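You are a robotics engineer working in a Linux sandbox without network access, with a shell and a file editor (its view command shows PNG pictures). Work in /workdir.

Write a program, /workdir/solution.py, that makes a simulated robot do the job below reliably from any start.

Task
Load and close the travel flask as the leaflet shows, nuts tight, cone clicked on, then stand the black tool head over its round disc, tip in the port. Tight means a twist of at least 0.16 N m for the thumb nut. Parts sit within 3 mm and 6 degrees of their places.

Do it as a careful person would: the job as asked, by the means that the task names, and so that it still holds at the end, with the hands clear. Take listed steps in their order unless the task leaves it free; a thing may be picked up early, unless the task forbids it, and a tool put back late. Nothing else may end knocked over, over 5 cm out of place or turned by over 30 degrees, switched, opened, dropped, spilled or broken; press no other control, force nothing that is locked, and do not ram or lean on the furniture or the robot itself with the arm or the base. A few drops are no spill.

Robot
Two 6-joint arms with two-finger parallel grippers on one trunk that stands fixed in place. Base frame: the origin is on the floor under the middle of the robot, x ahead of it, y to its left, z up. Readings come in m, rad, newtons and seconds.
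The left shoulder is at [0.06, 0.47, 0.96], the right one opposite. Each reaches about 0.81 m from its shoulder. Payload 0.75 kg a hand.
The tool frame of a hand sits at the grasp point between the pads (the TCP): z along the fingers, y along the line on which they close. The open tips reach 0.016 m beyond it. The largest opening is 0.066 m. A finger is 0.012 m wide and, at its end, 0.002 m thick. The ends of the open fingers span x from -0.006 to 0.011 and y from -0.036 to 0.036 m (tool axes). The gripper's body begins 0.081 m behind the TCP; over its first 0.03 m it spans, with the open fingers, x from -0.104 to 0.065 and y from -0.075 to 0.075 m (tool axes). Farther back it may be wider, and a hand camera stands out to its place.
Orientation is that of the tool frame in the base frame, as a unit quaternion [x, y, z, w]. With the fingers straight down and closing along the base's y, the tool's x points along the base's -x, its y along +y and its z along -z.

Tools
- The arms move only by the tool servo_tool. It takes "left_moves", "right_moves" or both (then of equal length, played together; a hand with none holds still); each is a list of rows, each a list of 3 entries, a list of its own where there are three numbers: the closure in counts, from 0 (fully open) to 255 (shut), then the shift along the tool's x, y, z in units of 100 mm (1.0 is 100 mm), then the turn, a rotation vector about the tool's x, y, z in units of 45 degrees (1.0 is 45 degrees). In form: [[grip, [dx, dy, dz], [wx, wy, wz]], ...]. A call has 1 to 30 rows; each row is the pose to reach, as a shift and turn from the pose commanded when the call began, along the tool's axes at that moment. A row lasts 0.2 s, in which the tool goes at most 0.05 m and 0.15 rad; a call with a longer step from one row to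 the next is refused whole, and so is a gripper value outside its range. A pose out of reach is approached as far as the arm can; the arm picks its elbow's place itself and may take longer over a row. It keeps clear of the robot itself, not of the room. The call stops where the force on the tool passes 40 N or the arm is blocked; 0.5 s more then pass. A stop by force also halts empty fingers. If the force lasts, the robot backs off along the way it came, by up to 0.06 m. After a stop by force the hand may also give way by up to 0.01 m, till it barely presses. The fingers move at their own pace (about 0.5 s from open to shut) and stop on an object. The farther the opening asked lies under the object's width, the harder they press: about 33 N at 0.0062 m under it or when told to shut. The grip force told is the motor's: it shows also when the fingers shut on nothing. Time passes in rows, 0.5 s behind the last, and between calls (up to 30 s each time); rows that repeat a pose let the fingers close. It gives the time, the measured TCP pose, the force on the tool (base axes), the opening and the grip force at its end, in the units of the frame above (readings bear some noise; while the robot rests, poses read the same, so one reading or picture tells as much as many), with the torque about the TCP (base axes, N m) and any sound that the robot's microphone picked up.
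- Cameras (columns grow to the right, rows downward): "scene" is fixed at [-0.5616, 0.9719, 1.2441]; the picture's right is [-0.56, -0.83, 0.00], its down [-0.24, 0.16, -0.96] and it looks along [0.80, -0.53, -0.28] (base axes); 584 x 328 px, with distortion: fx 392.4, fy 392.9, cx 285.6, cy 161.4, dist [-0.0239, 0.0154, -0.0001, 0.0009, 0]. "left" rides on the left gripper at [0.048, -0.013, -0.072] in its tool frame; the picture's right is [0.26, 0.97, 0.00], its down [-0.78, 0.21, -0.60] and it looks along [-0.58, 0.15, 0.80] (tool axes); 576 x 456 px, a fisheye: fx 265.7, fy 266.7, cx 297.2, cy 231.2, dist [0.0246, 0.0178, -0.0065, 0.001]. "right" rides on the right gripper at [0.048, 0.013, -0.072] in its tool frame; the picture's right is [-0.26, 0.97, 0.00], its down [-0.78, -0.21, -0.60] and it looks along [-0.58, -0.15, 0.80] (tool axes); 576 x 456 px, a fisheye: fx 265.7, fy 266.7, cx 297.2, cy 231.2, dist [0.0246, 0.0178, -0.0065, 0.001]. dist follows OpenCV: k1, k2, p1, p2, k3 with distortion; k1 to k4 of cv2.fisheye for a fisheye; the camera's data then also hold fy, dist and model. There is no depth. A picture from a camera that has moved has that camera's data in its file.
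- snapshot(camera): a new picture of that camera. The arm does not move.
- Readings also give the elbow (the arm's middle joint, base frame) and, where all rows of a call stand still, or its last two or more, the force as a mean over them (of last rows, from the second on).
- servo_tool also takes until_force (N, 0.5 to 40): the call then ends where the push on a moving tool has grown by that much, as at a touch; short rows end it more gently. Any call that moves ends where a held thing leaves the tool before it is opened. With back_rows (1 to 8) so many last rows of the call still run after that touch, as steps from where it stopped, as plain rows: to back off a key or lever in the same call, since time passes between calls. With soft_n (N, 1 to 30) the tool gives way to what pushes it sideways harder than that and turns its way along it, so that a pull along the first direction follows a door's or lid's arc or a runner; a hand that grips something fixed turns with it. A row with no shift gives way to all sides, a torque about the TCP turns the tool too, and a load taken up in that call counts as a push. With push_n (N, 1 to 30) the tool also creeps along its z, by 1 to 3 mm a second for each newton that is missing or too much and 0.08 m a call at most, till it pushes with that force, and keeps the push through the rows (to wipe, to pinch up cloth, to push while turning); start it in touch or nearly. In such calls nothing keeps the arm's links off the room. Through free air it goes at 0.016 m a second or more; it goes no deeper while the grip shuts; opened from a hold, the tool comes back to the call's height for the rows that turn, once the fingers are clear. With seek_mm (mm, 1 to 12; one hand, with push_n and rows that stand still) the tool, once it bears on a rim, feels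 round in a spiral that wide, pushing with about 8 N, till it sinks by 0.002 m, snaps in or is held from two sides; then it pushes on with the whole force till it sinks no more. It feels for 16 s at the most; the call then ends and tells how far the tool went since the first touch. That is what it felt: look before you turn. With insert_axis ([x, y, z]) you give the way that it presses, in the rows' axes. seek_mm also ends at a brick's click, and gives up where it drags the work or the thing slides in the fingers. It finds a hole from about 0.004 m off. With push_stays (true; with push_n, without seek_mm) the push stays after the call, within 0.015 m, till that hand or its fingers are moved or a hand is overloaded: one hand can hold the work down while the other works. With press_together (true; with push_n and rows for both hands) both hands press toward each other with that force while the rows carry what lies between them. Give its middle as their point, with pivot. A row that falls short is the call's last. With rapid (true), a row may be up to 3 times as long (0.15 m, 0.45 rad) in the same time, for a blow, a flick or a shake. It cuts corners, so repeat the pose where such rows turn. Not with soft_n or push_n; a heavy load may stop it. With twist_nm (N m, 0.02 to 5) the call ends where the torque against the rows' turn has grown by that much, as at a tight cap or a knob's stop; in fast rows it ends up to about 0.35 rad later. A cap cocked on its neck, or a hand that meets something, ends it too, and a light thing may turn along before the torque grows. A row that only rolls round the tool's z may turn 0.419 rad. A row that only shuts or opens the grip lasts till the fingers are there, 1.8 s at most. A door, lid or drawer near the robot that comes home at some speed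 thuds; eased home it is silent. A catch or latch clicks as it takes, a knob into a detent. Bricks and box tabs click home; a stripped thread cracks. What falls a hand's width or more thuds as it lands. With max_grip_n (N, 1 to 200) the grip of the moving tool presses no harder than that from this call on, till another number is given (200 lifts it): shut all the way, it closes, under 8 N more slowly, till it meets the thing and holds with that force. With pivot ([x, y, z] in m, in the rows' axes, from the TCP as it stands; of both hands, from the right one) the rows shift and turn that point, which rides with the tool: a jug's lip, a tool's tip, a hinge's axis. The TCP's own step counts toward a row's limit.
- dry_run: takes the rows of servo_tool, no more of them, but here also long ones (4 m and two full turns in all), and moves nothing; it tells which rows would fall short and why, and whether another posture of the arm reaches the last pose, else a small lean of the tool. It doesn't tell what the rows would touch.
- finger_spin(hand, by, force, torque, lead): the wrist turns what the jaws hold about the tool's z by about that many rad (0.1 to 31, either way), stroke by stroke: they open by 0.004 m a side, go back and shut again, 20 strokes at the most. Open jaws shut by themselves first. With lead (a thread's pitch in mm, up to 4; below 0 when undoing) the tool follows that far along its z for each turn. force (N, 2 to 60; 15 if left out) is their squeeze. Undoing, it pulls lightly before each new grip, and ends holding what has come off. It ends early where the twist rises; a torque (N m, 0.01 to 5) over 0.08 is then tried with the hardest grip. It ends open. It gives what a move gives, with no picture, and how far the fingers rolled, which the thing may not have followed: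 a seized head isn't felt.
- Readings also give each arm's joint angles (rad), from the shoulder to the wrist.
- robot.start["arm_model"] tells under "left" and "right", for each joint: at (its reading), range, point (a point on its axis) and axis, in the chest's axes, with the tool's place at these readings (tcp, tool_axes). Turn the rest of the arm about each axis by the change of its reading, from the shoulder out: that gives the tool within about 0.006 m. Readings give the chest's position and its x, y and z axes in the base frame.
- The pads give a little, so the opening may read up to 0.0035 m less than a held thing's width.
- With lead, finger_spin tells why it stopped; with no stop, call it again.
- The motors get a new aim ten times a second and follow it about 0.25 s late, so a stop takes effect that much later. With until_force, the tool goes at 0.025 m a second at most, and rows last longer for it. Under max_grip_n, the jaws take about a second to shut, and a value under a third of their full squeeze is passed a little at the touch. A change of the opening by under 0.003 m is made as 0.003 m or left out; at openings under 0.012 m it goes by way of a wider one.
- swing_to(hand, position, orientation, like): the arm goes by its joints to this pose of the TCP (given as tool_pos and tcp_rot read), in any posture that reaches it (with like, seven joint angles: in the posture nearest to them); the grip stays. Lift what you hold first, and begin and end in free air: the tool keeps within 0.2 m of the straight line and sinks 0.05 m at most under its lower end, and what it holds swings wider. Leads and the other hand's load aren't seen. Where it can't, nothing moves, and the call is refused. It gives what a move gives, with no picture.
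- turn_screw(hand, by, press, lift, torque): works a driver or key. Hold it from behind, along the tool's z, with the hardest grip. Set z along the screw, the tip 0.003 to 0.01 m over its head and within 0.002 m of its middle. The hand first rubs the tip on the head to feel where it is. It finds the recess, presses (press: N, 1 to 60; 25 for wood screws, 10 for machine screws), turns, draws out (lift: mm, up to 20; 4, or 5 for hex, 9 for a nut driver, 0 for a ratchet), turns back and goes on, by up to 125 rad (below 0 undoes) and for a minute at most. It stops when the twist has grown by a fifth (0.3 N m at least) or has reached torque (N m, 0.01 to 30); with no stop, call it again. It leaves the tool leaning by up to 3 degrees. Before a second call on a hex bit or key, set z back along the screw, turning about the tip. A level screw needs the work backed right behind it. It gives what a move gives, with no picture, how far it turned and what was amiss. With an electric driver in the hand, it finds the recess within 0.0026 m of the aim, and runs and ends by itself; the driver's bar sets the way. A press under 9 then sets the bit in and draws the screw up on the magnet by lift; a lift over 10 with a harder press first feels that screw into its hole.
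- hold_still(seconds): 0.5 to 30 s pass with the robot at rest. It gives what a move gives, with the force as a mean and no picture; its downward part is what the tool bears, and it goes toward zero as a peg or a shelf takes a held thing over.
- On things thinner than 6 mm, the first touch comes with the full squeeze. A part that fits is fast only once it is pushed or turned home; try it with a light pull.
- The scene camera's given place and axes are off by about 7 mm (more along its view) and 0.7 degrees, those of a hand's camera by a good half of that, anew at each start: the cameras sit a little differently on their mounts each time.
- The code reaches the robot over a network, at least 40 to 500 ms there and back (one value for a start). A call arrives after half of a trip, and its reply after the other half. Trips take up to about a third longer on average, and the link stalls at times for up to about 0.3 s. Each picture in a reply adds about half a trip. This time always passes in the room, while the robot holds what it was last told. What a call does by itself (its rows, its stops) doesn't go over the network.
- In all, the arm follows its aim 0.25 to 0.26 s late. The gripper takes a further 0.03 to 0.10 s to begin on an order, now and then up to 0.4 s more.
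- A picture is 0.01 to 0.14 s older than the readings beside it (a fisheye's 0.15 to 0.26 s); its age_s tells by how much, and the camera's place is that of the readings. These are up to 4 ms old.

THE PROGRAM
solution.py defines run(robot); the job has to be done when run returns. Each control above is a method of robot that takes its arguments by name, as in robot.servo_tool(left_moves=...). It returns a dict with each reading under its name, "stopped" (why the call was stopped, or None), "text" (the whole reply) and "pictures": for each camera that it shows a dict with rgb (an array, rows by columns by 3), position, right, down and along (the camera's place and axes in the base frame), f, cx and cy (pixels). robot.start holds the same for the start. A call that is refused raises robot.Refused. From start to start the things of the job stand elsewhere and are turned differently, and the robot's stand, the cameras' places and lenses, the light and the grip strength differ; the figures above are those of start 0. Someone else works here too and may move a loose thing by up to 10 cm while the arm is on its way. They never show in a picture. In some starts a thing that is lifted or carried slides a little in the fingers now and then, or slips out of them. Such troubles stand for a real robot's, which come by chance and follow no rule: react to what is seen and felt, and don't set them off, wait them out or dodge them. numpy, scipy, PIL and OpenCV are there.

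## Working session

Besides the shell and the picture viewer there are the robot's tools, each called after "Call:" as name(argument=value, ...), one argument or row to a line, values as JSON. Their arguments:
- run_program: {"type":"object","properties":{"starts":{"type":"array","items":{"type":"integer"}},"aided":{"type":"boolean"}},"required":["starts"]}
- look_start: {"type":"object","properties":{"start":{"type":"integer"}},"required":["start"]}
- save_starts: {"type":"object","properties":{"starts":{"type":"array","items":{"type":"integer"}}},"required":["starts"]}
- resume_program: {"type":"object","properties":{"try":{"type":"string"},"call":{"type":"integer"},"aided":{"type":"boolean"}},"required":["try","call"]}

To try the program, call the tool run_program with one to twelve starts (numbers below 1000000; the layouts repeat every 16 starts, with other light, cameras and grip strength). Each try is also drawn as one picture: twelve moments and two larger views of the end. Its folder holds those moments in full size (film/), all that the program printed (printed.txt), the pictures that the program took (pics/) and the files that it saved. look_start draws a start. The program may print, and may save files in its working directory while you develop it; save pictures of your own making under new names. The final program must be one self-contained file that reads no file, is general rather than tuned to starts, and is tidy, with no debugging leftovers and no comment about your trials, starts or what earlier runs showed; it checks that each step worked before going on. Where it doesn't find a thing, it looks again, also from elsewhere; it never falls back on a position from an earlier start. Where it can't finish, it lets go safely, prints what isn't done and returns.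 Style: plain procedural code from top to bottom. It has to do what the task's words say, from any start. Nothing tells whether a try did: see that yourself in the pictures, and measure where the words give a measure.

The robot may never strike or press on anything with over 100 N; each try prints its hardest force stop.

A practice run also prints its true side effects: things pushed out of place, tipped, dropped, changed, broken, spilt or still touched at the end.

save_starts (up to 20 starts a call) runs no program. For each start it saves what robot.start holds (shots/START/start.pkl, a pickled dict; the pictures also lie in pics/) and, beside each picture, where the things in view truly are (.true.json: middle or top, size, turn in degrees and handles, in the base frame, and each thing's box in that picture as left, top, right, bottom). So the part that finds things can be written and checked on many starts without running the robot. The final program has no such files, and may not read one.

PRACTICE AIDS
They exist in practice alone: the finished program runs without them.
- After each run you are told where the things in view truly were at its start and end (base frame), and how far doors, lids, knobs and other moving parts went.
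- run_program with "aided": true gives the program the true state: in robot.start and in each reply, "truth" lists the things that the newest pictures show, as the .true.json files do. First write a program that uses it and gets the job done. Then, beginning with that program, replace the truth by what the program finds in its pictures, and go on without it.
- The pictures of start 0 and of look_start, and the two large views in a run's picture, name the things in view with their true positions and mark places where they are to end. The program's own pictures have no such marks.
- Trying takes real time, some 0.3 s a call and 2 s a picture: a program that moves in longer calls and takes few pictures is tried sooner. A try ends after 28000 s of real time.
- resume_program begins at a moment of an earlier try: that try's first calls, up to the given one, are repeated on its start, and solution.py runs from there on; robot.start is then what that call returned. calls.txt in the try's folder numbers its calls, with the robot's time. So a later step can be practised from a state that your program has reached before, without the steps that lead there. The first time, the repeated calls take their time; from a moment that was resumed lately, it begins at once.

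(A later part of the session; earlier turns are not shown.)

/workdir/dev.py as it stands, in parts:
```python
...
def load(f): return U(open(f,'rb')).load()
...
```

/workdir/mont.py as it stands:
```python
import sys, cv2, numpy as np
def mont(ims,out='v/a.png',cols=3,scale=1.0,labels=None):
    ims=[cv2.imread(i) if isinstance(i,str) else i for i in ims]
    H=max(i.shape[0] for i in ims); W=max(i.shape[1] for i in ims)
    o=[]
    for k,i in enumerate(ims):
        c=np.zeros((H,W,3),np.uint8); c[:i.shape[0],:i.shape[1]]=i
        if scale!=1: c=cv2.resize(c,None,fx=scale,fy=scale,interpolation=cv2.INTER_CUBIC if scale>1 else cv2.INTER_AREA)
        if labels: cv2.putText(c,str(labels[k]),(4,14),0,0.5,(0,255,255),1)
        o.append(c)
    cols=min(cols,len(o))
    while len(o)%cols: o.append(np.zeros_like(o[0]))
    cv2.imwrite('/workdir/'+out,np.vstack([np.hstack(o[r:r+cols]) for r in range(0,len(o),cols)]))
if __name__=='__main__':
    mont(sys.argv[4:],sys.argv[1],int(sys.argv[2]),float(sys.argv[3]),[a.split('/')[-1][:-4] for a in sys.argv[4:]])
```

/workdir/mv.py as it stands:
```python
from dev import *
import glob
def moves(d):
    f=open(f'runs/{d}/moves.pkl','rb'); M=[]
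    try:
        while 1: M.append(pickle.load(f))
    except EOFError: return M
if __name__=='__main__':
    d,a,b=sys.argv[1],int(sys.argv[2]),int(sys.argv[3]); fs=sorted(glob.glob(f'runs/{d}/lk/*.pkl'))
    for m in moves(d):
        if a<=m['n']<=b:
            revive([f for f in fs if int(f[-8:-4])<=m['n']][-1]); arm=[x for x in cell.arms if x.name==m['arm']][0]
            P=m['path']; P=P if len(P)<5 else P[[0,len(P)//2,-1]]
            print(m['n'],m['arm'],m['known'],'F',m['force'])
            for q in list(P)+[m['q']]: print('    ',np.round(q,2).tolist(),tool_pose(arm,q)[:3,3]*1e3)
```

Call:
run_program(
  starts=[80,81,82,84,85,87,88,90,92,93,94,95],
  aided=true,
)

```text
start 80: the program ran to its end; ended at 1168 s after 558 calls; force stops 0; side effects: none; picture: runs/030_start80/film.png
truly, at the start (base frame, m): orange mini puck middle [0.44, -0.128, 0.83], turned -180.0 degrees; purple mini puck middle [0.51, -0.209, 0.828], turned 44.0 degrees; teal mini puck middle [0.337, -0.16, 0.83], turned -90.0 degrees; small ring lid middle [0.415, 0.405, 0.814], turned -90.0 degrees; small round disc middle [0.46, -0.005, 0.818], turned -90.0 degrees; tool head middle [0.605, -0.004, 0.825], turned 147.0 degrees; thumb nut middle [0.292, -0.094, 0.812], turned 88.0 degrees; thumb nut middle [0.498, -0.115, 0.815], turned -50.0 degrees; port cone middle [0.347, 0.025, 0.821], turned -90.0 degrees; travel flask middle [0.415, 0.18, 0.864], turned -90.0 degrees; flask board middle [0.415, 0.155, 0.808], turned -90.0 degrees; x-ray lamp middle [0.564, -0.3, 0.885], turned -90.0 degrees; left shutter lamp middle [0.602, -0.223, 0.885], turned -90.0 degrees; right shutter lamp middle [0.549, -0.376, 0.885], turned -90.0 degrees; left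 mirror knob middle [0.69, -0.237, 1.039], turned to 0.0 degrees (shut -150.0, open 150.0)
truly, at the end (base frame, m): small ring lid middle [0.411, 0.182, 0.902], turned -91.0 degrees; small round disc middle [0.41, 0.181, 0.912], turned 47.0 degrees; tool head middle [0.412, 0.177, 0.985], turned 107.0 degrees; thumb nut middle [0.409, 0.098, 0.915], turned -132.0 degrees; thumb nut middle [0.412, 0.264, 0.915], turned 10.0 degrees; port cone middle [0.41, 0.181, 0.924], turned -77.0 degrees; right shutter lamp middle [0.549, -0.376, 0.885], turned -90.0 degrees; small spot lamp middle [0.598, -0.515, 0.943], turned -90.0 degrees; yellow cable tag middle [0.381, -0.548, 0.825], turned to 0.0 degrees (shut -70.0, open 70.0); x-ray lamp middle [0.564, -0.3, 0.885], turned -90.0 degrees; right mirror knob middle [0.695, -0.453, 1.033], turned to 40.0 degrees (shut -150.0, open 150.0); flask leaflet middle [0.434, 0.759, 0.933], turned -91.0 degrees; travel flask middle [0.411, 0.181, 0.864], turned -91.0 degrees; red sample pin middle [0.61, 0.419, 0.831], turned -90.0 degrees; left shutter lamp middle [0.602, -0.223, 0.885], turned -90.0 degrees; red sample puck middle [0.61, 0.44, 0.812], turned -90.0 degrees
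truly, parts that move: left mirror knob turns from -150 (shut) to 150 (open) degrees: 0 at the start, 0 to 0 on the way, 0 at the end; cream cable tag turns from -70 (shut) to 70 (open) degrees: -0 at the start, -0 to -0 on the way, -0 at the end; yellow cable tag turns from -70 (shut) to 70 (open) degrees: 0 at the start, 0 to 0 on the way, 0 at the end; scan button slides from 0 (shut) to 3 (open) mm: -0 at the start, -0 to -0 on the way, -0 at the end; right shutter button slides from 0 (shut) to 3 (open) mm: -0 at the start, -0 to -0 on the way, -0 at the end; left shutter button slides from 0 (shut) to 3 (open) mm: -0 at the start, -0 to -0 on the way, -0 at the end; x-ray off button slides from 0 (shut) to 3 (open) mm: -0 at the start, -0 to -0 on the way, -0 at the end; voltage dial turns from 0 (shut) to 270 (open) degrees: 270 at the start, 270 to 270 on the way, 270 at the end
ALL DONE

start 81: the program ran to its end; ended at 450 s after 213 calls; force stops 0; side effects: none; picture: runs/030_start81/film.png
truly, at the start (base frame, m): orange mini puck middle [0.411, -0.291, 0.83], turned 126.0 degrees; purple mini puck middle [0.299, -0.312, 0.827], turned -100.0 degrees; teal mini puck middle [0.298, -0.202, 0.829], turned 102.0 degrees; small ring lid middle [0.415, 0.305, 0.814], turned -90.0 degrees; small round disc middle [0.46, -0.105, 0.818], turned -90.0 degrees; tool head middle [0.605, -0.104, 0.825], turned 147.0 degrees; thumb nut middle [0.31, -0.133, 0.815], turned 150.0 degrees; thumb nut middle [0.4, -0.214, 0.815], turned 115.0 degrees; port cone middle [0.347, -0.075, 0.821], turned -90.0 degrees; travel flask middle [0.415, 0.08, 0.864], turned -90.0 degrees; flask board middle [0.415, 0.055, 0.808], turned -90.0 degrees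; x-ray lamp middle [0.563, -0.4, 0.885], turned -90.0 degrees; left shutter lamp middle [0.602, -0.323, 0.885], turned -90.0 degrees; right shutter lamp middle [0.549, -0.476, 0.885], turned -90.0 degrees; left mirror knob middle [0.69, -0.338, 1.039], turned to 0.0 degrees (shut -150.0, open 150.0)
truly, at the end (base frame, m): orange mini puck middle [0.451, 0.081, 0.866], turned -55.0 degrees; purple mini puck middle [0.397, 0.112, 0.866], turned 82.0 degrees; teal mini puck middle [0.397, 0.049, 0.866], turned -16.0 degrees; small ring lid middle [0.415, 0.305, 0.814], turned -90.0 degrees; small round disc middle [0.463, -0.052, 0.818], turned -92.0 degrees; tool head middle [0.605, -0.104, 0.825], turned 147.0 degrees; thumb nut middle [0.31, -0.133, 0.815], turned 150.0 degrees; thumb nut middle [0.4, -0.214, 0.815], turned 115.0 degrees; port cone middle [0.347, -0.075, 0.821], turned -90.0 degrees; right shutter lamp middle [0.549, -0.476, 0.885], turned -90.0 degrees; x-ray lamp middle [0.563, -0.4, 0.885], turned -90.0 degrees; flask leaflet middle [0.425, 0.662, 0.933], turned -91.0 degrees; small spot lamp middle [0.598, -0.616, 0.943], turned -90.0 degrees; cream cable tag middle [0.368, -0.654, 0.834], turned to -0.0 degrees (shut -70.0, open 70.0); yellow cable tag middle [0.381, -0.648, 0.825], turned to 0.0 degrees (shut -70.0, open 70.0); right mirror knob middle [0.695, -0.554, 1.033], turned to 40.0 degrees (shut -150.0, open 150.0)
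truly, parts that move: left mirror knob turns from -150 (shut) to 150 (open) degrees: 0 at the start, 0 to 0 on the way, 0 at the end; cream cable tag turns from -70 (shut) to 70 (open) degrees: -0 at the start, -0 to -0 on the way, -0 at the end; yellow cable tag turns from -70 (shut) to 70 (open) degrees: 0 at the start, 0 to 0 on the way, 0 at the end; x-ray off button slides from 0 (shut) to 3 (open) mm: -0 at the start, -0 to -0 on the way, -0 at the end; scan button slides from 0 (shut) to 3 (open) mm: -0 at the start, -0 to -0 on the way, -0 at the end; right shutter button slides from 0 (shut) to 3 (open) mm: -0 at the start, -0 to -0 on the way, -0 at the end; voltage dial turns from 0 (shut) to 270 (open) degrees: 270 at the start, 270 to 270 on the way, 270 at the end; left shutter button slides from 0 (shut) to 3 (open) mm: -0 at the start, -0 to -0 on the way, -0 at the end
Stopped: the orange puck was not found. Not done: load the orange puck, lay the lid on, tighten the first nut, tighten the second nut, lay the disc in, click the cone on, stand the tool head in the port.

start 82: the program ran to its end; ended at 1783 s after 781 calls; force stops 0; side effects: none; picture: runs/030_start82/film.png
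truly, at the start (base frame, m): orange mini puck middle [0.515, -0.26, 0.83], turned -90.0 degrees; purple mini puck middle [0.582, -0.218, 0.83], turned 81.0 degrees; teal mini puck middle [0.406, -0.282, 0.83], turned 167.0 degrees; small ring lid middle [0.515, 0.305, 0.814], turned -90.0 degrees; small round disc middle [0.56, -0.105, 0.818], turned -90.0 degrees; tool head middle [0.705, -0.104, 0.825], turned 147.0 degrees; thumb nut middle [0.413, -0.157, 0.815], turned -52.0 degrees; thumb nut middle [0.467, -0.197, 0.815], turned -90.0 degrees; port cone middle [0.447, -0.075, 0.821], turned -90.0 degrees; right shutter lamp middle [0.649, -0.476, 0.885], turned -90.0 degrees; x-ray lamp middle [0.664, -0.4, 0.885], turned -90.0 degrees; travel flask middle [0.515, 0.08, 0.864], turned -90.0 degrees; left shutter lamp middle [0.702, -0.323, 0.885], turned -90.0 degrees; cream cable tag middle [0.468, -0.654, 0.834], turned to -0.0 degrees (shut -70.0, open 70.0); yellow cable tag middle [0.481, -0.648, 0.825], turned to 0.0 degrees (shut -70.0, open 70.0); flask board middle [0.515, 0.055, 0.808], turned -90.0 degrees
truly, at the end (base frame, m): small ring lid middle [0.514, 0.077, 0.902], turned -93.0 degrees; small round disc middle [0.514, 0.077, 0.912], turned -122.0 degrees; tool head middle [0.515, 0.073, 0.985], turned 97.0 degrees; thumb nut middle [0.517, 0.161, 0.915], turned 38.0 degrees; thumb nut middle [0.51, -0.005, 0.915], turned -140.0 degrees; port cone middle [0.514, 0.077, 0.924], turned -62.0 degrees; flask leaflet middle [0.532, 0.643, 0.933], turned -94.0 degrees; cream cable tag middle [0.468, -0.654, 0.834], turned to -0.0 degrees (shut -70.0, open 70.0); right shutter lamp middle [0.649, -0.476, 0.885], turned -90.0 degrees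; yellow cable tag middle [0.481, -0.648, 0.825], turned to 0.0 degrees (shut -70.0, open 70.0); x-ray lamp middle [0.664, -0.4, 0.885], turned -90.0 degrees; small spot lamp middle [0.698, -0.615, 0.943], turned -90.0 degrees
truly, parts that move: cream cable tag turns from -70 (shut) to 70 (open) degrees: -0 at the start, -0 to -0 on the way, -0 at the end; yellow cable tag turns from -70 (shut) to 70 (open) degrees: 0 at the start, 0 to 0 on the way, 0 at the end; x-ray off button slides from 0 (shut) to 3 (open) mm: -0 at the start, -0 to -0 on the way, -0 at the end; x-ray start button slides from 0 (shut) to 3 (open) mm: -0 at the start, -0 to -0 on the way, -0 at the end; left mirror knob turns from -150 (shut) to 150 (open) degrees: 0 at the start, 0 to 0 on the way, 0 at the end; scan button slides from 0 (shut) to 3 (open) mm: -0 at the start, -0 to -0 on the way, -0 at the end; right shutter button slides from 0 (shut) to 3 (open) mm: -0 at the start, -0 to -0 on the way, -0 at the end; voltage dial turns from 0 (shut) to 270 (open) degrees: 270 at the start, 270 to 270 on the way, 270 at the end
ALL DONE

start 84: the program ran to its end; ended at 2003 s after 873 calls; force stops 0; side effects: none; picture: runs/030_start84/film.png
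truly, at the start (base frame, m): orange mini puck middle [0.465, -0.21, 0.83], turned -90.0 degrees; purple mini puck middle [0.536, -0.221, 0.83], turned -77.0 degrees; teal mini puck middle [0.377, -0.265, 0.827], turned 93.0 degrees; small ring lid middle [0.465, 0.355, 0.814], turned -90.0 degrees; small round disc middle [0.51, -0.055, 0.818], turned -90.0 degrees; tool head middle [0.655, -0.054, 0.825], turned 147.0 degrees; thumb nut middle [0.357, -0.201, 0.815], turned 156.0 degrees; thumb nut middle [0.538, -0.147, 0.815], turned -142.0 degrees; port cone middle [0.377, -0.016, 0.821], turned 17.0 degrees; travel flask middle [0.465, 0.13, 0.864], turned -90.0 degrees; flask board middle [0.465, 0.105, 0.808], turned -90.0 degrees; x-ray lamp middle [0.614, -0.35, 0.885], turned -90.0 degrees; left shutter lamp middle [0.652, -0.273, 0.885], turned -90.0 degrees; right shutter lamp middle [0.599, -0.426, 0.885], turned -90.0 degrees
truly, at the end (base frame, m): small ring lid middle [0.465, 0.129, 0.902], turned -90.0 degrees; small round disc middle [0.464, 0.129, 0.912], turned -60.0 degrees; tool head middle [0.464, 0.125, 0.985], turned 86.0 degrees; thumb nut middle [0.465, 0.046, 0.915], turned -78.0 degrees; thumb nut middle [0.464, 0.212, 0.915], turned -48.0 degrees; port cone middle [0.464, 0.129, 0.924], turned 107.0 degrees; right shutter lamp middle [0.599, -0.426, 0.885], turned -90.0 degrees; cream cable tag middle [0.418, -0.604, 0.834], turned to -0.0 degrees (shut -70.0, open 70.0); yellow cable tag middle [0.431, -0.598, 0.825], turned to 0.0 degrees (shut -70.0, open 70.0); flask leaflet middle [0.489, 0.694, 0.933], turned -90.0 degrees; x-ray lamp middle [0.614, -0.35, 0.885], turned -90.0 degrees; small spot lamp middle [0.648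, -0.565, 0.943], turned -90.0 degrees; right mirror knob middle [0.745, -0.503, 1.033], turned to 40.0 degrees (shut -150.0, open 150.0); left shutter lamp middle [0.652, -0.273, 0.885], turned -90.0 degrees
truly, parts that move: cream cable tag turns from -70 (shut) to 70 (open) degrees: -0 at the start, -0 to -0 on the way, -0 at the end; yellow cable tag turns from -70 (shut) to 70 (open) degrees: 0 at the start, 0 to 0 on the way, 0 at the end; x-ray off button slides from 0 (shut) to 3 (open) mm: -0 at the start, -0 to -0 on the way, -0 at the end; x-ray start button slides from 0 (shut) to 3 (open) mm: -0 at the start, -0 to -0 on the way, -0 at the end; left mirror knob turns from -150 (shut) to 150 (open) degrees: 0 at the start, 0 to 0 on the way, 0 at the end; scan button slides from 0 (shut) to 3 (open) mm: -0 at the start, -0 to -0 on the way, -0 at the end; right shutter button slides from 0 (shut) to 3 (open) mm: -0 at the start, -0 to -0 on the way, -0 at the end; left shutter button slides from 0 (shut) to 3 (open) mm: -0 at the start, -0 to -0 on the way, -0 at the end
ALL DONE

start 85: the program ran to its end; ended at 1311 s after 587 calls; force stops 0; side effects: none; picture: runs/030_start85/film.png
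truly, at the start (base frame, m): orange mini puck middle [0.365, -0.208, 0.829], turned 101.0 degrees; purple mini puck middle [0.481, -0.173, 0.83], turned -99.0 degrees; teal mini puck middle [0.296, -0.095, 0.828], turned -172.0 degrees; small ring lid middle [0.415, 0.405, 0.814], turned -90.0 degrees; small round disc middle [0.46, -0.005, 0.818], turned -90.0 degrees; tool head middle [0.605, -0.004, 0.825], turned 147.0 degrees; thumb nut middle [0.285, -0.034, 0.812], turned 92.0 degrees; thumb nut middle [0.414, -0.091, 0.815], turned -124.0 degrees; port cone middle [0.347, 0.025, 0.821], turned -90.0 degrees; travel flask middle [0.415, 0.18, 0.864], turned -90.0 degrees; flask board middle [0.415, 0.155, 0.808], turned -90.0 degrees; x-ray lamp middle [0.564, -0.3, 0.885], turned -90.0 degrees; left shutter lamp middle [0.602, -0.223, 0.885], turned -90.0 degrees; right shutter lamp middle [0.549, -0.376, 0.885], turned -90.0 degrees; left mirror knob middle [0.69, -0.237, 1.039], turned to 0.0 degrees (shut -150.0, open 150.0); cream cable tag middle [0.368, -0.554, 0.834], turned to -0.0 degrees (shut -70.0, open 70.0)
truly, at the end (base frame, m): small ring lid middle [0.408, 0.182, 0.902], turned -91.0 degrees; small round disc middle [0.407, 0.182, 0.912], turned 73.0 degrees; tool head middle [0.408, 0.178, 0.985], turned 110.0 degrees; thumb nut middle [0.406, 0.099, 0.915], turned -106.0 degrees; thumb nut middle [0.411, 0.265, 0.915], turned -59.0 degrees; port cone middle [0.407, 0.182, 0.924], turned -62.0 degrees; right shutter lamp middle [0.549, -0.376, 0.885], turned -90.0 degrees; small spot lamp middle [0.598, -0.515, 0.943], turned -90.0 degrees; x-ray lamp middle [0.564, -0.3, 0.885], turned -90.0 degrees; right mirror knob middle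 [0.695, -0.453, 1.033], turned to 40.0 degrees (shut -150.0, open 150.0); flask leaflet middle [0.428, 0.761, 0.933], turned -87.0 degrees; travel flask middle [0.408, 0.182, 0.864], turned -92.0 degrees; left shutter lamp middle [0.602, -0.223, 0.885], turned -90.0 degrees
truly, parts that move: left mirror knob turns from -150 (shut) to 150 (open) degrees: 0 at the start, 0 to 0 on the way, 0 at the end; cream cable tag turns from -70 (shut) to 70 (open) degrees: -0 at the start, -0 to -0 on the way, -0 at the end; yellow cable tag turns from -70 (shut) to 70 (open) degrees: 0 at the start, 0 to 0 on the way, 0 at the end; right mirror knob turns from -150 (shut) to 150 (open) degrees: 40 at the start, 40 to 40 on the way, 40 at the end; scan button slides from 0 (shut) to 3 (open) mm: -0 at the start, -0 to -0 on the way, -0 at the end; right shutter button slides from 0 (shut) to 3 (open) mm: -0 at the start, -0 to -0 on the way, -0 at the end; voltage dial turns from 0 (shut) to 270 (open) degrees: 270 at the start, 270 to 270 on the way, 270 at the end; left shutter button slides from 0 (shut) to 3 (open) mm: -0 at the start, -0 to -0 on the way, -0 at the end
ALL DONE

start 87: the program ran to its end; ended at 1580 s after 611 calls; force stops 0; side effects: none; picture: runs/030_start87/film.png
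truly, at the start (base frame, m): orange mini puck middle [0.483, -0.315, 0.827], turned 117.0 degrees; purple mini puck middle [0.564, -0.264, 0.83], turned -180.0 degrees; teal mini puck middle [0.367, -0.267, 0.83], turned 30.0 degrees; small ring lid middle [0.465, 0.305, 0.814], turned -90.0 degrees; small round disc middle [0.517, -0.134, 0.818], turned -160.0 degrees; tool head middle [0.655, -0.104, 0.825], turned 147.0 degrees; thumb nut middle [0.393, -0.145, 0.815], turned -90.0 degrees; thumb nut middle [0.372, -0.194, 0.815], turned 52.0 degrees; port cone middle [0.397, -0.075, 0.821], turned -90.0 degrees; travel flask middle [0.465, 0.08, 0.864], turned -90.0 degrees; flask board middle [0.465, 0.055, 0.808], turned -90.0 degrees; x-ray lamp middle [0.614, -0.4, 0.885], turned -90.0 degrees; right shutter lamp middle [0.599, -0.476, 0.885], turned -90.0 degrees; left shutter lamp middle [0.652, -0.323, 0.885], turned -90.0 degrees
truly, at the end (base frame, m): small ring lid middle [0.467, 0.082, 0.902], turned 90.0 degrees; small round disc middle [0.466, 0.081, 0.912], turned 130.0 degrees; tool head middle [0.463, 0.079, 0.985], turned 48.0 degrees; thumb nut middle [0.467, -0.002, 0.915], turned 9.0 degrees; thumb nut middle [0.466, 0.164, 0.915], turned -61.0 degrees; port cone middle [0.466, 0.081, 0.924], turned 165.0 degrees; flask leaflet middle [0.46, 0.653, 0.933], turned -91.0 degrees; right shutter lamp middle [0.599, -0.476, 0.885], turned -90.0 degrees; x-ray lamp middle [0.614, -0.4, 0.885], turned -90.0 degrees; cream cable tag middle [0.418, -0.654, 0.834], turned to -0.0 degrees (shut -70.0, open 70.0); yellow cable tag middle [0.431, -0.648, 0.825], turned to 0.0 degrees (shut -70.0, open 70.0); small spot lamp middle [0.648, -0.615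, 0.943], turned -90.0 degrees; left shutter lamp middle [0.652, -0.323, 0.885], turned -90.0 degrees; right mirror knob middle [0.745, -0.553, 1.033], turned to 40.0 degrees (shut -150.0, open 150.0)
truly, parts that move: cream cable tag turns from -70 (shut) to 70 (open) degrees: -0 at the start, -0 to -0 on the way, -0 at the end; yellow cable tag turns from -70 (shut) to 70 (open) degrees: 0 at the start, 0 to 0 on the way, 0 at the end; x-ray off button slides from 0 (shut) to 3 (open) mm: -0 at the start, -0 to -0 on the way, -0 at the end; x-ray start button slides from 0 (shut) to 3 (open) mm: -0 at the start, -0 to -0 on the way, -0 at the end; left mirror knob turns from -150 (shut) to 150 (open) degrees: 0 at the start, 0 to 0 on the way, 0 at the end; scan button slides from 0 (shut) to 3 (open) mm: -0 at the start, -0 to -0 on the way, -0 at the end; right shutter button slides from 0 (shut) to 3 (open) mm: -0 at the start, -0 to -0 on the way, -0 at the end; left shutter button slides from 0 (shut) to 3 (open) mm: -0 at the start, -0 to -0 on the way, -0 at the end
ALL DONE

start 88: the program ran to its end; ended at 258 s after 122 calls; force stops 0; side effects: none; picture: runs/030_start88/film.png
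truly, at the start (base frame, m): orange mini puck middle [0.472, -0.211, 0.828], turned -9.0 degrees; purple mini puck middle [0.569, -0.115, 0.83], turned 79.0 degrees; teal mini puck middle [0.382, -0.197, 0.83], turned 150.0 degrees; small ring lid middle [0.465, 0.405, 0.814], turned -90.0 degrees; small round disc middle [0.51, -0.005, 0.818], turned -90.0 degrees; tool head middle [0.655, -0.004, 0.825], turned 147.0 degrees; thumb nut middle [0.347, -0.058, 0.81], turned 134.0 degrees; thumb nut middle [0.502, -0.086, 0.815], turned 180.0 degrees; port cone middle [0.397, 0.025, 0.821], turned -90.0 degrees; travel flask middle [0.465, 0.18, 0.864], turned -90.0 degrees; flask board middle [0.465, 0.155, 0.808], turned -90.0 degrees; x-ray lamp middle [0.614, -0.3, 0.885], turned -90.0 degrees; left shutter lamp middle [0.652, -0.223, 0.885], turned -90.0 degrees
truly, at the end (base frame, m): orange mini puck middle [0.472, -0.211, 0.828], turned -9.0 degrees; purple mini puck middle [0.569, -0.115, 0.83], turned 79.0 degrees; teal mini puck middle [0.505, 0.186, 0.862], turned 115.0 degrees; small ring lid middle [0.465, 0.405, 0.814], turned -90.0 degrees; small round disc middle [0.51, -0.005, 0.818], turned -90.0 degrees; tool head middle [0.655, -0.004, 0.825], turned 147.0 degrees; thumb nut middle [0.347, -0.058, 0.81], turned 134.0 degrees; thumb nut middle [0.502, -0.086, 0.815], turned 180.0 degrees; port cone middle [0.397, 0.025, 0.821], turned -90.0 degrees; right shutter lamp middle [0.599, -0.376, 0.885], turned -90.0 degrees; small spot lamp middle [0.648, -0.515, 0.943], turned -90.0 degrees; x-ray lamp middle [0.614, -0.3, 0.885], turned -90.0 degrees; right mirror knob middle [0.745, -0.453, 1.033], turned to 40.0 degrees (shut -150.0,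 open 150.0); flask leaflet middle [0.473, 0.767, 0.933], turned -86.0 degrees; travel flask middle [0.465, 0.18, 0.864], turned -90.0 degrees
truly, parts that move: cream cable tag turns from -70 (shut) to 70 (open) degrees: -0 at the start, -0 to -0 on the way, -0 at the end; right mirror knob turns from -150 (shut) to 150 (open) degrees: 40 at the start, 40 to 40 on the way, 40 at the end; x-ray off button slides from 0 (shut) to 3 (open) mm: -0 at the start, -0 to -0 on the way, -0 at the end; x-ray start button slides from 0 (shut) to 3 (open) mm: -0 at the start, -0 to -0 on the way, -0 at the end; left mirror knob turns from -150 (shut) to 150 (open) degrees: 0 at the start, 0 to 0 on the way, 0 at the end; scan button slides from 0 (shut) to 3 (open) mm: -0 at the start, -0 to -0 on the way, -0 at the end; yellow cable tag turns from -70 (shut) to 70 (open) degrees: 0 at the start, 0 to 0 on the way, 0 at the end; right shutter button slides from 0 (shut) to 3 (open) mm: -0 at the start, -0 to -0 on the way, -0 at the end
Stopped: the teal puck was not found. Not done: load the teal puck, load the purple puck, load the orange puck, lay the lid on, tighten the first nut, tighten the second nut, lay the disc in, click the cone on, stand the tool head in the port.

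start 90: the program ran to its end; ended at 2080 s after 837 calls; force stops 0; side effects: none; picture: runs/030_start90/film.png
truly, at the start (base frame, m): orange mini puck middle [0.515, -0.26, 0.83], turned -90.0 degrees; purple mini puck middle [0.634, -0.291, 0.828], turned 77.0 degrees; teal mini puck middle [0.412, -0.279, 0.83], turned -28.0 degrees; small ring lid middle [0.515, 0.305, 0.814], turned -90.0 degrees; small round disc middle [0.564, -0.141, 0.818], turned -2.0 degrees; tool head middle [0.705, -0.104, 0.825], turned 147.0 degrees; thumb nut middle [0.472, -0.18, 0.815], turned 29.0 degrees; thumb nut middle [0.395, -0.206, 0.809], turned -24.0 degrees; port cone middle [0.447, -0.075, 0.821], turned -90.0 degrees; travel flask middle [0.515, 0.08, 0.864], turned -90.0 degrees; flask board middle [0.515, 0.055, 0.808], turned -90.0 degrees
truly, at the end (base frame, m): teal mini puck middle [0.497, 0.046, 0.866], turned -87.0 degrees; small ring lid middle [0.515, 0.077, 0.902], turned -90.0 degrees; small round disc middle [0.514, 0.076, 0.912], turned -32.0 degrees; tool head middle [0.512, 0.074, 0.985], turned 43.0 degrees; thumb nut middle [0.514, -0.006, 0.915], turned 149.0 degrees; thumb nut middle [0.514, 0.16, 0.915], turned 69.0 degrees; port cone middle [0.514, 0.076, 0.924], turned -60.0 degrees; flask leaflet middle [0.539, 0.646, 0.933], turned -91.0 degrees; right shutter lamp middle [0.649, -0.476, 0.885], turned -90.0 degrees; cream cable tag middle [0.468, -0.654, 0.834], turned to -0.0 degrees (shut -70.0, open 70.0); yellow cable tag middle [0.481, -0.648, 0.825], turned to 0.0 degrees (shut -70.0, open 70.0); x-ray lamp middle [0.663, -0.4, 0.885], turned -90.0 degrees; small spot lamp middle [0.698, -0.616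, 0.943], turned -90.0 degrees
truly, parts that move: cream cable tag turns from -70 (shut) to 70 (open) degrees: -0 at the start, -0 to -0 on the way, -0 at the end; yellow cable tag turns from -70 (shut) to 70 (open) degrees: 0 at the start, 0 to 0 on the way, 0 at the end; x-ray off button slides from 0 (shut) to 3 (open) mm: -0 at the start, -0 to -0 on the way, -0 at the end; x-ray start button slides from 0 (shut) to 3 (open) mm: -0 at the start, -0 to -0 on the way, -0 at the end; left shutter button slides from 0 (shut) to 3 (open) mm: -0 at the start, -0 to -0 on the way, -0 at the end; left mirror knob turns from -150 (shut) to 150 (open) degrees: 0 at the start, 0 to 0 on the way, 0 at the end; scan button slides from 0 (shut) to 3 (open) mm: -0 at the start, -0 to -0 on the way, -0 at the end; right shutter button slides from 0 (shut) to 3 (open) mm: -0 at the start, -0 to -0 on the way, -0 at the end
ALL DONE

start 92: the program ran to its end; ended at 1501 s after 590 calls; force stops 0; side effects: none; picture: runs/030_start92/film.png
truly, at the start (base frame, m): orange mini puck middle [0.415, -0.26, 0.83], turned -90.0 degrees; purple mini puck middle [0.493, -0.26, 0.83], turned -90.0 degrees; teal mini puck middle [0.337, -0.26, 0.83], turned -90.0 degrees; small ring lid middle [0.415, 0.305, 0.814], turned -90.0 degrees; small round disc middle [0.46, -0.105, 0.818], turned -90.0 degrees; tool head middle [0.605, -0.104, 0.825], turned 147.0 degrees; thumb nut middle [0.313, -0.137, 0.815], turned -38.0 degrees; thumb nut middle [0.488, -0.209, 0.815], turned 83.0 degrees; port cone middle [0.306, -0.067, 0.821], turned -154.0 degrees; travel flask middle [0.415, 0.08, 0.864], turned -90.0 degrees; flask board middle [0.415, 0.055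, 0.808], turned -90.0 degrees; x-ray lamp middle [0.564, -0.4, 0.885], turned -90.0 degrees; right shutter lamp middle [0.549, -0.476, 0.885], turned -90.0 degrees; left shutter lamp middle [0.602, -0.323, 0.885], turned -90.0 degrees; left mirror knob middle [0.69, -0.337, 1.039], turned to 0.0 degrees (shut -150.0, open 150.0); small spot lamp middle [0.598, -0.615, 0.943], turned -90.0 degrees
truly, at the end (base frame, m): small ring lid middle [0.413, 0.078, 0.902], turned -92.0 degrees; small round disc middle [0.414, 0.077, 0.912], turned 164.0 degrees; tool head middle [0.418, 0.076, 0.985], turned 164.0 degrees; thumb nut middle [0.411, -0.005, 0.915], turned -123.0 degrees; thumb nut middle [0.416, 0.161, 0.915], turned -140.0 degrees; port cone middle [0.414, 0.077, 0.924], turned 55.0 degrees; right shutter lamp middle [0.549, -0.476, 0.885], turned -90.0 degrees; x-ray lamp middle [0.564, -0.4, 0.885], turned -90.0 degrees; flask leaflet middle [0.398, 0.665, 0.933], turned -86.0 degrees; small spot lamp middle [0.598, -0.615, 0.943], turned -90.0 degrees; cream cable tag middle [0.368, -0.654, 0.834], turned to -0.0 degrees (shut -70.0, open 70.0); yellow cable tag middle [0.381, -0.648, 0.825], turned to 0.0 degrees (shut -70.0, open 70.0); right mirror knob middle [0.695, -0.553, 1.033], turned to 40.0 degrees (shut -150.0, open 150.0); left shutter lamp middle [0.602, -0.323, 0.885], turned -90.0 degrees; left mirror knob middle [0.69, -0.337, 1.039], turned to 0.0 degrees (shut -150.0, open 150.0); yellow sample pin middle [0.598, 0.357, 0.831], turned -90.0 degrees
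truly, parts that move: left mirror knob turns from -150 (shut) to 150 (open) degrees: 0 at the start, 0 to 0 on the way, 0 at the end; cream cable tag turns from -70 (shut) to 70 (open) degrees: -0 at the start, -0 to -0 on the way, -0 at the end; yellow cable tag turns from -70 (shut) to 70 (open) degrees: 0 at the start, 0 to 0 on the way, 0 at the end; right mirror knob turns from -150 (shut) to 150 (open) degrees: 40 at the start, 40 to 40 on the way, 40 at the end; scan button slides from 0 (shut) to 3 (open) mm: -0 at the start, -0 to -0 on the way, -0 at the end; right shutter button slides from 0 (shut) to 3 (open) mm: -0 at the start, -0 to -0 on the way, -0 at the end; left shutter button slides from 0 (shut) to 3 (open) mm: -0 at the start, -0 to -0 on the way, -0 at the end; voltage dial turns from 0 (shut) to 270 (open) degrees: 270 at the start, 270 to 270 on the way, 270 at the end
ALL DONE

start 93: the program ran to its end; ended at 1187 s after 562 calls; force stops 0; side effects: none; picture: runs/030_start93/film.png
truly, at the start (base frame, m): orange mini puck middle [0.415, -0.16, 0.83], turned -90.0 degrees; purple mini puck middle [0.51, -0.189, 0.83], turned -58.0 degrees; teal mini puck middle [0.322, -0.196, 0.83], turned 172.0 degrees; small ring lid middle [0.415, 0.405, 0.814], turned -90.0 degrees; small round disc middle [0.468, -0.03, 0.818], turned 12.0 degrees; tool head middle [0.605, -0.004, 0.825], turned 147.0 degrees; thumb nut middle [0.295, -0.083, 0.809], turned -108.0 degrees; thumb nut middle [0.355, -0.115, 0.815], turned -17.0 degrees; port cone middle [0.339, 0.013, 0.821], turned 92.0 degrees; travel flask middle [0.415, 0.18, 0.864], turned -90.0 degrees; flask board middle [0.415, 0.155, 0.808], turned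 -90.0 degrees; x-ray lamp middle [0.564, -0.3, 0.885], turned -90.0 degrees; left shutter lamp middle [0.602, -0.223, 0.885], turned -90.0 degrees; right shutter lamp middle [0.549, -0.376, 0.885], turned -90.0 degrees; left mirror knob middle [0.69, -0.237, 1.039], turned to 0.0 degrees (shut -150.0, open 150.0)
truly, at the end (base frame, m): small ring lid middle [0.415, 0.18, 0.902], turned -90.0 degrees; small round disc middle [0.414, 0.181, 0.912], turned 178.0 degrees; tool head middle [0.415, 0.186, 0.985], turned -93.0 degrees; thumb nut middle [0.415, 0.097, 0.915], turned -10.0 degrees; thumb nut middle [0.415, 0.263, 0.915], turned 120.0 degrees; port cone middle [0.414, 0.181, 0.924], turned 77.0 degrees; cream cable tag middle [0.368, -0.554, 0.834], turned to -0.0 degrees (shut -70.0, open 70.0); right shutter lamp middle [0.549, -0.376, 0.885], turned -90.0 degrees; small spot lamp middle [0.598, -0.515, 0.943], turned -90.0 degrees; yellow cable tag middle [0.381, -0.548, 0.825], turned to 0.0 degrees (shut -70.0, open 70.0); x-ray lamp middle [0.564, -0.3, 0.885], turned -90.0 degrees; right mirror knob middle [0.695, -0.453, 1.033], turned to 40.0 degrees (shut -150.0, open 150.0); flask leaflet middle [0.424, 0.77, 0.933], turned -93.0 degrees; travel flask middle [0.415, 0.18, 0.864], turned -90.0 degrees; red sample pin middle [0.61, 0.419, 0.831], turned -90.0 degrees; left mirror knob middle [0.69, -0.237, 1.039], turned to 0.0 degrees (shut -150.0, open 150.0)
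truly, parts that move: left mirror knob turns from -150 (shut) to 150 (open) degrees: 0 at the start, 0 to 0 on the way, 0 at the end; cream cable tag turns from -70 (shut) to 70 (open) degrees: -0 at the start, -0 to -0 on the way, -0 at the end; yellow cable tag turns from -70 (shut) to 70 (open) degrees: 0 at the start, 0 to 0 on the way, 0 at the end; x-ray off button slides from 0 (shut) to 3 (open) mm: -0 at the start, -0 to -0 on the way, -0 at the end; right mirror knob turns from -150 (shut) to 150 (open) degrees: 40 at the start, 40 to 40 on the way, 40 at the end; scan button slides from 0 (shut) to 3 (open) mm: -0 at the start, -0 to -0 on the way, -0 at the end; right shutter button slides from 0 (shut) to 3 (open) mm: -0 at the start, -0 to -0 on the way, -0 at the end; left shutter button slides from 0 (shut) to 3 (open) mm: -0 at the start, -0 to -0 on the way, -0 at the end
ALL DONE

start 94: the program ran to its end; ended at 1407 s after 623 calls; force stops 0; side effects: none; picture: runs/030_start94/film.png
truly, at the start (base frame, m): orange mini puck middle [0.465, -0.16, 0.83], turned -90.0 degrees; purple mini puck middle [0.55, -0.196, 0.83], turned -4.0 degrees; teal mini puck middle [0.376, -0.209, 0.828], turned 26.0 degrees; small ring lid middle [0.465, 0.405, 0.814], turned -90.0 degrees; small round disc middle [0.513, -0.048, 0.818], turned 7.0 degrees; tool head middle [0.655, -0.004, 0.825], turned 147.0 degrees; thumb nut middle [0.346, -0.034, 0.811], turned 60.0 degrees; thumb nut middle [0.417, -0.067, 0.815], turned 22.0 degrees; port cone middle [0.397, 0.025, 0.821], turned -90.0 degrees; travel flask middle [0.465, 0.18, 0.864], turned -90.0 degrees; flask board middle [0.465, 0.155, 0.808], turned -90.0 degrees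; x-ray lamp middle [0.614, -0.3, 0.885], turned -90.0 degrees; left shutter lamp middle [0.652, -0.223, 0.885], turned -90.0 degrees; right shutter lamp middle [0.599, -0.376, 0.885], turned -90.0 degrees; left mirror knob middle [0.74, -0.238, 1.039], turned to 0.0 degrees (shut -150.0, open 150.0)
truly, at the end (base frame, m): small ring lid middle [0.464, 0.18, 0.902], turned -91.0 degrees; small round disc middle [0.463, 0.18, 0.912], turned 112.0 degrees; tool head middle [0.46, 0.176, 0.985], turned 48.0 degrees; thumb nut middle [0.462, 0.097, 0.915], turned 93.0 degrees; thumb nut middle [0.465, 0.262, 0.915], turned 64.0 degrees; port cone middle [0.463, 0.18, 0.924], turned -16.0 degrees; right shutter lamp middle [0.599, -0.376, 0.885], turned -90.0 degrees; small spot lamp middle [0.648, -0.516, 0.943], turned -90.0 degrees; x-ray lamp middle [0.614, -0.3, 0.885], turned -90.0 degrees; flask leaflet middle [0.464, 0.758, 0.933], turned -85.0 degrees; right mirror knob middle [0.745, -0.454, 1.033], turned to 40.0 degrees (shut -150.0, open 150.0); travel flask middle [0.463, 0.18, 0.864], turned -91.0 degrees
truly, parts that move: left mirror knob turns from -150 (shut) to 150 (open) degrees: 0 at the start, 0 to 0 on the way, 0 at the end; right mirror knob turns from -150 (shut) to 150 (open) degrees: 40 at the start, 40 to 40 on the way, 40 at the end; x-ray off button slides from 0 (shut) to 3 (open) mm: -0 at the start, -0 to -0 on the way, -0 at the end; x-ray start button slides from 0 (shut) to 3 (open) mm: -0 at the start, -0 to -0 on the way, -0 at the end; scan button slides from 0 (shut) to 3 (open) mm: -0 at the start, -0 to -0 on the way, -0 at the end; right shutter button slides from 0 (shut) to 3 (open) mm: -0 at the start, -0 to -0 on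 the way, -0 at the end; yellow cable tag turns from -70 (shut) to 70 (open) degrees: 0 at the start, 0 to 0 on the way, 0 at the end; cream cable tag turns from -70 (shut) to 70 (open) degrees: -0 at the start, -0 to -0 on the way, -0 at the end
ALL DONE

start 95: the program ran to its end; ended at 1939 s after 821 calls; force stops 0; side effects: none; picture: runs/030_start95/film.png
truly, at the start (base frame, m): orange mini puck middle [0.465, -0.16, 0.83], turned -90.0 degrees; purple mini puck middle [0.549, -0.186, 0.83], turned -177.0 degrees; teal mini puck middle [0.371, -0.158, 0.83], turned -36.0 degrees; small ring lid middle [0.472, 0.426, 0.814], turned -87.0 degrees; small round disc middle [0.507, -0.051, 0.818], turned -5.0 degrees; tool head middle [0.655, -0.004, 0.825], turned 147.0 degrees; thumb nut middle [0.393, -0.045, 0.815], turned -90.0 degrees; thumb nut middle [0.417, -0.097, 0.815], turned -90.0 degrees; port cone middle [0.366, 0.023, 0.821], turned 160.0 degrees; travel flask middle [0.465, 0.18, 0.864], turned -90.0 degrees; x-ray lamp middle [0.614, -0.3, 0.885], turned -90.0 degrees; flask board middle [0.465, 0.155, 0.808], turned -90.0 degrees; right shutter lamp middle [0.599, -0.376, 0.885], turned -90.0 degrees; left shutter lamp middle [0.652, -0.223, 0.885], turned -90.0 degrees; left mirror knob middle [0.74, -0.238, 1.039], turned to 0.0 degrees (shut -150.0, open 150.0); cream cable tag middle [0.418, -0.554, 0.834], turned to -0.0 degrees (shut -70.0, open 70.0)
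truly, at the end (base frame, m): small ring lid middle [0.462, 0.18, 0.902], turned -91.0 degrees; small round disc middle [0.461, 0.18, 0.912], turned 99.0 degrees; tool head middle [0.46, 0.175, 0.985], turned 83.0 degrees; thumb nut middle [0.461, 0.097, 0.915], turned -119.0 degrees; thumb nut middle [0.463, 0.263, 0.915], turned -30.0 degrees; port cone middle [0.461, 0.18, 0.924], turned 159.0 degrees; right shutter lamp middle [0.599, -0.376, 0.885], turned -90.0 degrees; small spot lamp middle [0.648, -0.516, 0.943], turned -90.0 degrees; x-ray lamp middle [0.614, -0.3, 0.885], turned -90.0 degrees; right mirror knob middle [0.745, -0.454, 1.033], turned to 40.0 degrees (shut -150.0, open 150.0); flask leaflet middle [0.48, 0.765, 0.933], turned -86.0 degrees; travel flask middle [0.462, 0.18, 0.864], turned -91.0 degrees
truly, parts that move: left mirror knob turns from -150 (shut) to 150 (open) degrees: 0 at the start, 0 to 0 on the way, 0 at the end; cream cable tag turns from -70 (shut) to 70 (open) degrees: -0 at the start, -0 to -0 on the way, -0 at the end; yellow cable tag turns from -70 (shut) to 70 (open) degrees: 0 at the start, 0 to 0 on the way, 0 at the end; x-ray off button slides from 0 (shut) to 3 (open) mm: -0 at the start, -0 to -0 on the way, -0 at the end; right mirror knob turns from -150 (shut) to 150 (open) degrees: 40 at the start, 40 to 40 on the way, 40 at the end; scan button slides from 0 (shut) to 3 (open) mm: -0 at the start, -0 to -0 on the way, -0 at the end; right shutter button slides from 0 (shut) to 3 (open) mm: -0 at the start, -0 to -0 on the way, -0 at the end; voltage dial turns from 0 (shut) to 270 (open) degrees: 270 at the start, 270 to 270 on the way, 270 at the end
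ALL DONE
```

```bash
cd /workdir; ./R 030_start81 135 190 170 | tail -32; echo; ./R 030_start88 55 100 170 | head -30
```

```text
137 hover orange puck [0.2 -2.6]
140 in hand orange puck [36.6 -1. 42.4] lean 1.0 az 53 sup 0.69 col 0.54 n 54 chg [0.2 -1. -0.7 0. -0.6 -0.] | t-e [0.2 1.7 -5.5] tilt 1
140 hover orange puck [0.3 -1.3]
143 in hand orange puck [36.1 -1. 42.2] lean 0.3 az 59 sup 0.69 col 0.53 n 53 chg [0.1 -0.2 -0.1 -0.2 -0.1 0.] | t-e [-0.2 0.9 -5.2] tilt 1
143 hover orange puck [-0.2 -1.3]
144 sunk orange puck [-1. 0.7 5.6 0.4 0.6 0.]
144 force orange puck [-2.5 -4.1 10.2]
145 ! servo_tool None | the right tool went since the first touch: [-0.0031, -0.0039, 0.001]
145 sought orange puck [3.3 1.6 6.8 -0.5 2. 0.8]
148 flask [0.4 0.1 -0. -0. -0. 0.1] sup 0.60 n 289
151 in hand orange puck [35.9 -1.8 42.9] lean 3.1 az -150 sup 0.61 col 0.53 n 62 chg [-3.5 -0.5 1.1 -0.2 4.3 -0.] | t-e [0.2 1.4 -4.9] tilt 5
151 SLID orange puck [37.2 -2.6 45.6] lean 5.3 az -162 sup 0.74 col 0.61 n 61 chg [-4.2 0.8 3.8 1. 6.4 -0.1]
151 hover orange puck [0.7 -2.8]
154 in hand orange puck [37. -2.7 44.] lean 0.7 az -158 sup 0.65 col 0.54 n 62 chg [-1.1 0.3 -0.4 -0. 1.2 0.] | t-e [-0.7 1.8 -7.] tilt 3
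154 hover orange puck [0.5 -2.9]
157 in hand orange puck [37. -2.7 44.1] lean 0.8 az -174 sup 0.65 col 0.54 n 61 chg [-0.4 -0.1 0.2 -0. 0.7 -0.] | t-e [-0.7 1.7 -7.2] tilt 2
157 hover orange puck [0.5 -2.9]
158 sunk orange puck [0.7 2.2 7.7 -0. 0.7 -0.]
158 force orange puck [-3.9 -5.2 13.1]
161 in hand orange puck [35.1 -3.6 44.5] lean 1.4 az 26 sup 0.63 col 0.43 n 62 chg [1.1 -0.3 0.4 -0.2 -1.5 -0.] | t-e [-0.6 2.3 -7.5] tilt 3
161 SLID orange puck [37.1 -1.6 41.5] lean 2.3 az -138 sup 0.75 col 0.50 n 60 chg [-1.7 -1. -2.6 -0.6 2.2 -0.]
161 hover orange puck [0.7 -1.8]
164 in hand orange puck [35.4 -3.1 42.2] lean 1.4 az -105 sup 0.50 col 0.38 n 53 chg [-0.7 0. 0.3 -1. 1.4 -0.] | t-e [-0.3 1.6 -4.3] tilt 5
164 SLID orange puck [35.7 -1. 38.3] lean 3.7 az -114 sup 0.68 col 0.32 n 56 chg [-2. -1.7 -3.7 -2.1 3.4 -0.]
164 hover orange puck [-0.8 -1.2]
165 ! servo_tool stopped in row 5 (right hand): the held thing left the tool; the commanded pose is now the measured one | stopped in row 5 (right hand): the held thing l
169 search orange puck 
174 search orange puck 
179 search orange puck 
182 search orange puck [182.9 260.1 -3.7] lean 10.8 az -34 sup 0.63 col 0.12 n 102
185 search orange puck [183.2 260.3 -0.2] lean 13.2 az -73 sup 0.49 col 0.13 n 217
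189 search orange puck [183.1 263.3 -6.1] lean 6.7 az -14 sup 0.48 col 0.11 n 124

56 cost teal puck 0.56
56 plan teal puck 0 last True to [-17.9 -31.2 36.] 0 lean 24
62 refit teal puck [-33.5 -230. 0.4] lean 0.0 az -164 sup 0.74 col 0.63 n 83 chg [0.5 -0.3 0.2 0.1 0.1 -0.] | t-e [-0.5 -0. -0.5] tilt 0
65 refit teal puck [-33.2 -229.2 0.4] lean 0.0 az 64 sup 0.56 col 0.62 n 72 chg [0.8 0.3 -0. -0. 0. -0.] | t-e [-0.8 -0.8 -0.5] tilt 0
68 grip teal puck [0.8 1.2 -0.7 -0.2 0.1 -0.1]
70 risen teal puck 29 of [0. 0. 30.]
72 in hand teal puck [-33.9 -230.3 30.2] lean 0.6 az -179 sup 0.78 col 0.60 n 53 chg [-0.2 0.1 0.6 -0.5 0.6 0.] | t-e [0.1 -0.7 -1.3] tilt 0
74 ! servo_tool stopped in row 9 (left hand): the held thing left the tool; the commanded pose is now the measured one | stopped in row 9 (left hand): the held thing left
78 search teal puck 
83 search teal puck 
86 search teal puck 
89 search teal puck 
92 search teal puck 
96 search teal puck 
99 search teal puck 
```

```bash
cd /workdir; ./R 030_start81 112 137 190 | cut -c1-190; cat show.py; python3 mv.py 030_start88 72 77; ls runs/030_start88/lk | tr '\n' ' '; python3 - <<'E'
from dev import *
d=load('runs/030_start88/lk/0122.pkl') if os.path.exists('runs/030_start88/lk/0122.pkl') else load(sorted(__import__('glob').glob('runs/030_start88/lk/*'))[-1])
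print(d['truth']['teal mini puck'])
E
```

```text
114 in hand orange puck [35.3 -0.8 45.6] lean 0.8 az 85 sup 0.71 col 0.53 n 58 chg [0.3 0.3 -0.2 0.5 -0.3 -0.] | t-e [-0.3 0.5 -3.6] tilt 1
114 hover orange puck [-0.8 -0.8]
115 sunk orange puck [-1. 0.6 4. -0. 0.3 -0.1]
115 force orange puck [8.1 14.8 0.4]
118 in hand orange puck [35.5 0.5 49.1] lean 1.0 az 3 sup 0.64 col 0.54 n 53 chg [0.7 -0. -0.4 -0.2 -0.9 0.] | t-e [0.1 0.5 -3.2] tilt 1
118 hover orange puck [-0.6 0.6]
120 sunk orange puck [-2.2 0.5 8.6 0.1 0.9 -0.3]
120 force orange puck [-0.5 1. 12.1]
121 ! servo_tool stopped in row 3 (right hand): it sank and bears again, or is held from two sides; the commanded pose is now the measured one | the right tool went since the first touch: [-
121 sought orange puck [-1.7 -0.1 3.3 -0.2 1.1 0.6]
124 flask [0.3 0.2 0.1 -0.1 -0. 0.2] sup 0.55 n 280
127 in hand orange puck [35.2 -0.4 43.] lean 1.5 az 14 sup 0.60 col 0.49 n 60 chg [1.2 -1.2 0.1 -0.4 -1. 0.] | t-e [0.3 0.3 -3.] tilt 2
127 SLID orange puck [37.2 -1.8 46.2] lean 1.4 az 103 sup 0.82 col 0.61 n 56 chg [0.2 1. 3.3 1.3 -0. -0.]
127 hover orange puck [0.8 -2.1]
130 in hand orange puck [35.8 -1.3 43.1] lean 2.0 az 50 sup 0.73 col 0.52 n 58 chg [1.2 -0.3 -0.2 0.7 -1.4 0.] | t-e [-0.3 0.8 -6.2] tilt 2
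130 hover orange puck [-0.5 -1.7]
133 in hand orange puck [35.8 -1.3 43.1] lean 0.8 az 43 sup 0.69 col 0.54 n 59 chg [0.2 -0.2 0.1 -0.2 -0.4 0.] | t-e [-0. 1.1 -6.1] tilt 2
133 hover orange puck [-0.5 -1.6]
134 sunk orange puck [-1.8 0.8 6.5 0.4 0.6 0.1]
134 force orange puck [-2.2 -1.9 12.6]
137 in hand orange puck [36.6 -2.2 46.7] lean 2.4 az 35 sup 0.78 col 0.62 n 49 chg [1.4 1. 0.1 0. -2.2 0.] | t-e [-0.3 1.7 -6.7] tilt 3
137 hover orange puck [0.2 -2.6]
"""python3 show.py run_dir [numbers..] : overlay montage of saved looks"""
from dev import *
import glob
from mont import mont
d=sys.argv[1]; fs=sorted(glob.glob(f'runs/{d}/lk/*.pkl')); a=[x for x in sys.argv[2:] if x.isdigit()]; o=dict(x.split('=') for x in sys.argv[2:] if '=' in x)
if a: fs=[f for f in fs if int(f[-8:-4]) in map(int,a)]
s=float(o.get('s',.75)); ims=[]
for f in fs:
    v=revive(f); im=overlay(v,s) if o.get('raw','0')=='0' else cv2.resize(np.ascontiguousarray(v.rgb[...,::-1]),None,fx=s,fy=s,interpolation=cv2.INTER_CUBIC)
    if 'c' in o: x0,y0,x1,y1=[int(float(k)*s) for k in o['c'].split(',')]; im=im[y0:y1,x0:x1].copy()
    cv2.putText(im,f[-8:-4],(4,16),0,.5,(0,255,255),1); ims.append(im)
n=int(o.get('n',4)); ims+=[ims[0]*0]*(-len(ims)%n)
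cv2.imwrite('v/a.jpg',np.vstack([np.hstack(ims[k:k+n]) for k in range(0,len(ims),n)]),[1,90])
76 left False F [-5.9  3.9 -2.4]
     [-0.68, 0.64, 0.78, -0.17, 1.69, -0.19] [-11.8 -63.3 209.3]
     [-0.67, 0.68, 0.62, -0.17, 1.81, -0.2] [ -8.7 -58.7 235.7]
     [-0.66, 0.73, 0.47, -0.18, 1.91, -0.22] [ -6.6 -55.6 253.4]
     [-0.66, 0.72, 0.49, -0.18, 1.89, -0.22] [ -6.3 -56.9 249.3]
0000.pkl 0013.pkl 0025.pkl 0028.pkl 0031.pkl 0034.pkl 0037.pkl 0041.pkl 0044.pkl 0049.pkl 0052.pkl 0062.pkl 0065.pkl 0072.pkl 0078.pkl 0083.pkl 0086.pkl 0089.pkl 0092.pkl 0096.pkl 0099.pkl 0102.pkl 0107.pkl 0111.pkl 0115.pkl 0118.pkl 0121.pkl [{'name': 'teal mini puck', 'centre': [0.505, 0.186, 0.862], 'size': [0.05, 0.05, 0.044], 'yaw': 115.0, 'tilt': 118, 'foot_top_z': [0.826, 0.899]}]
```

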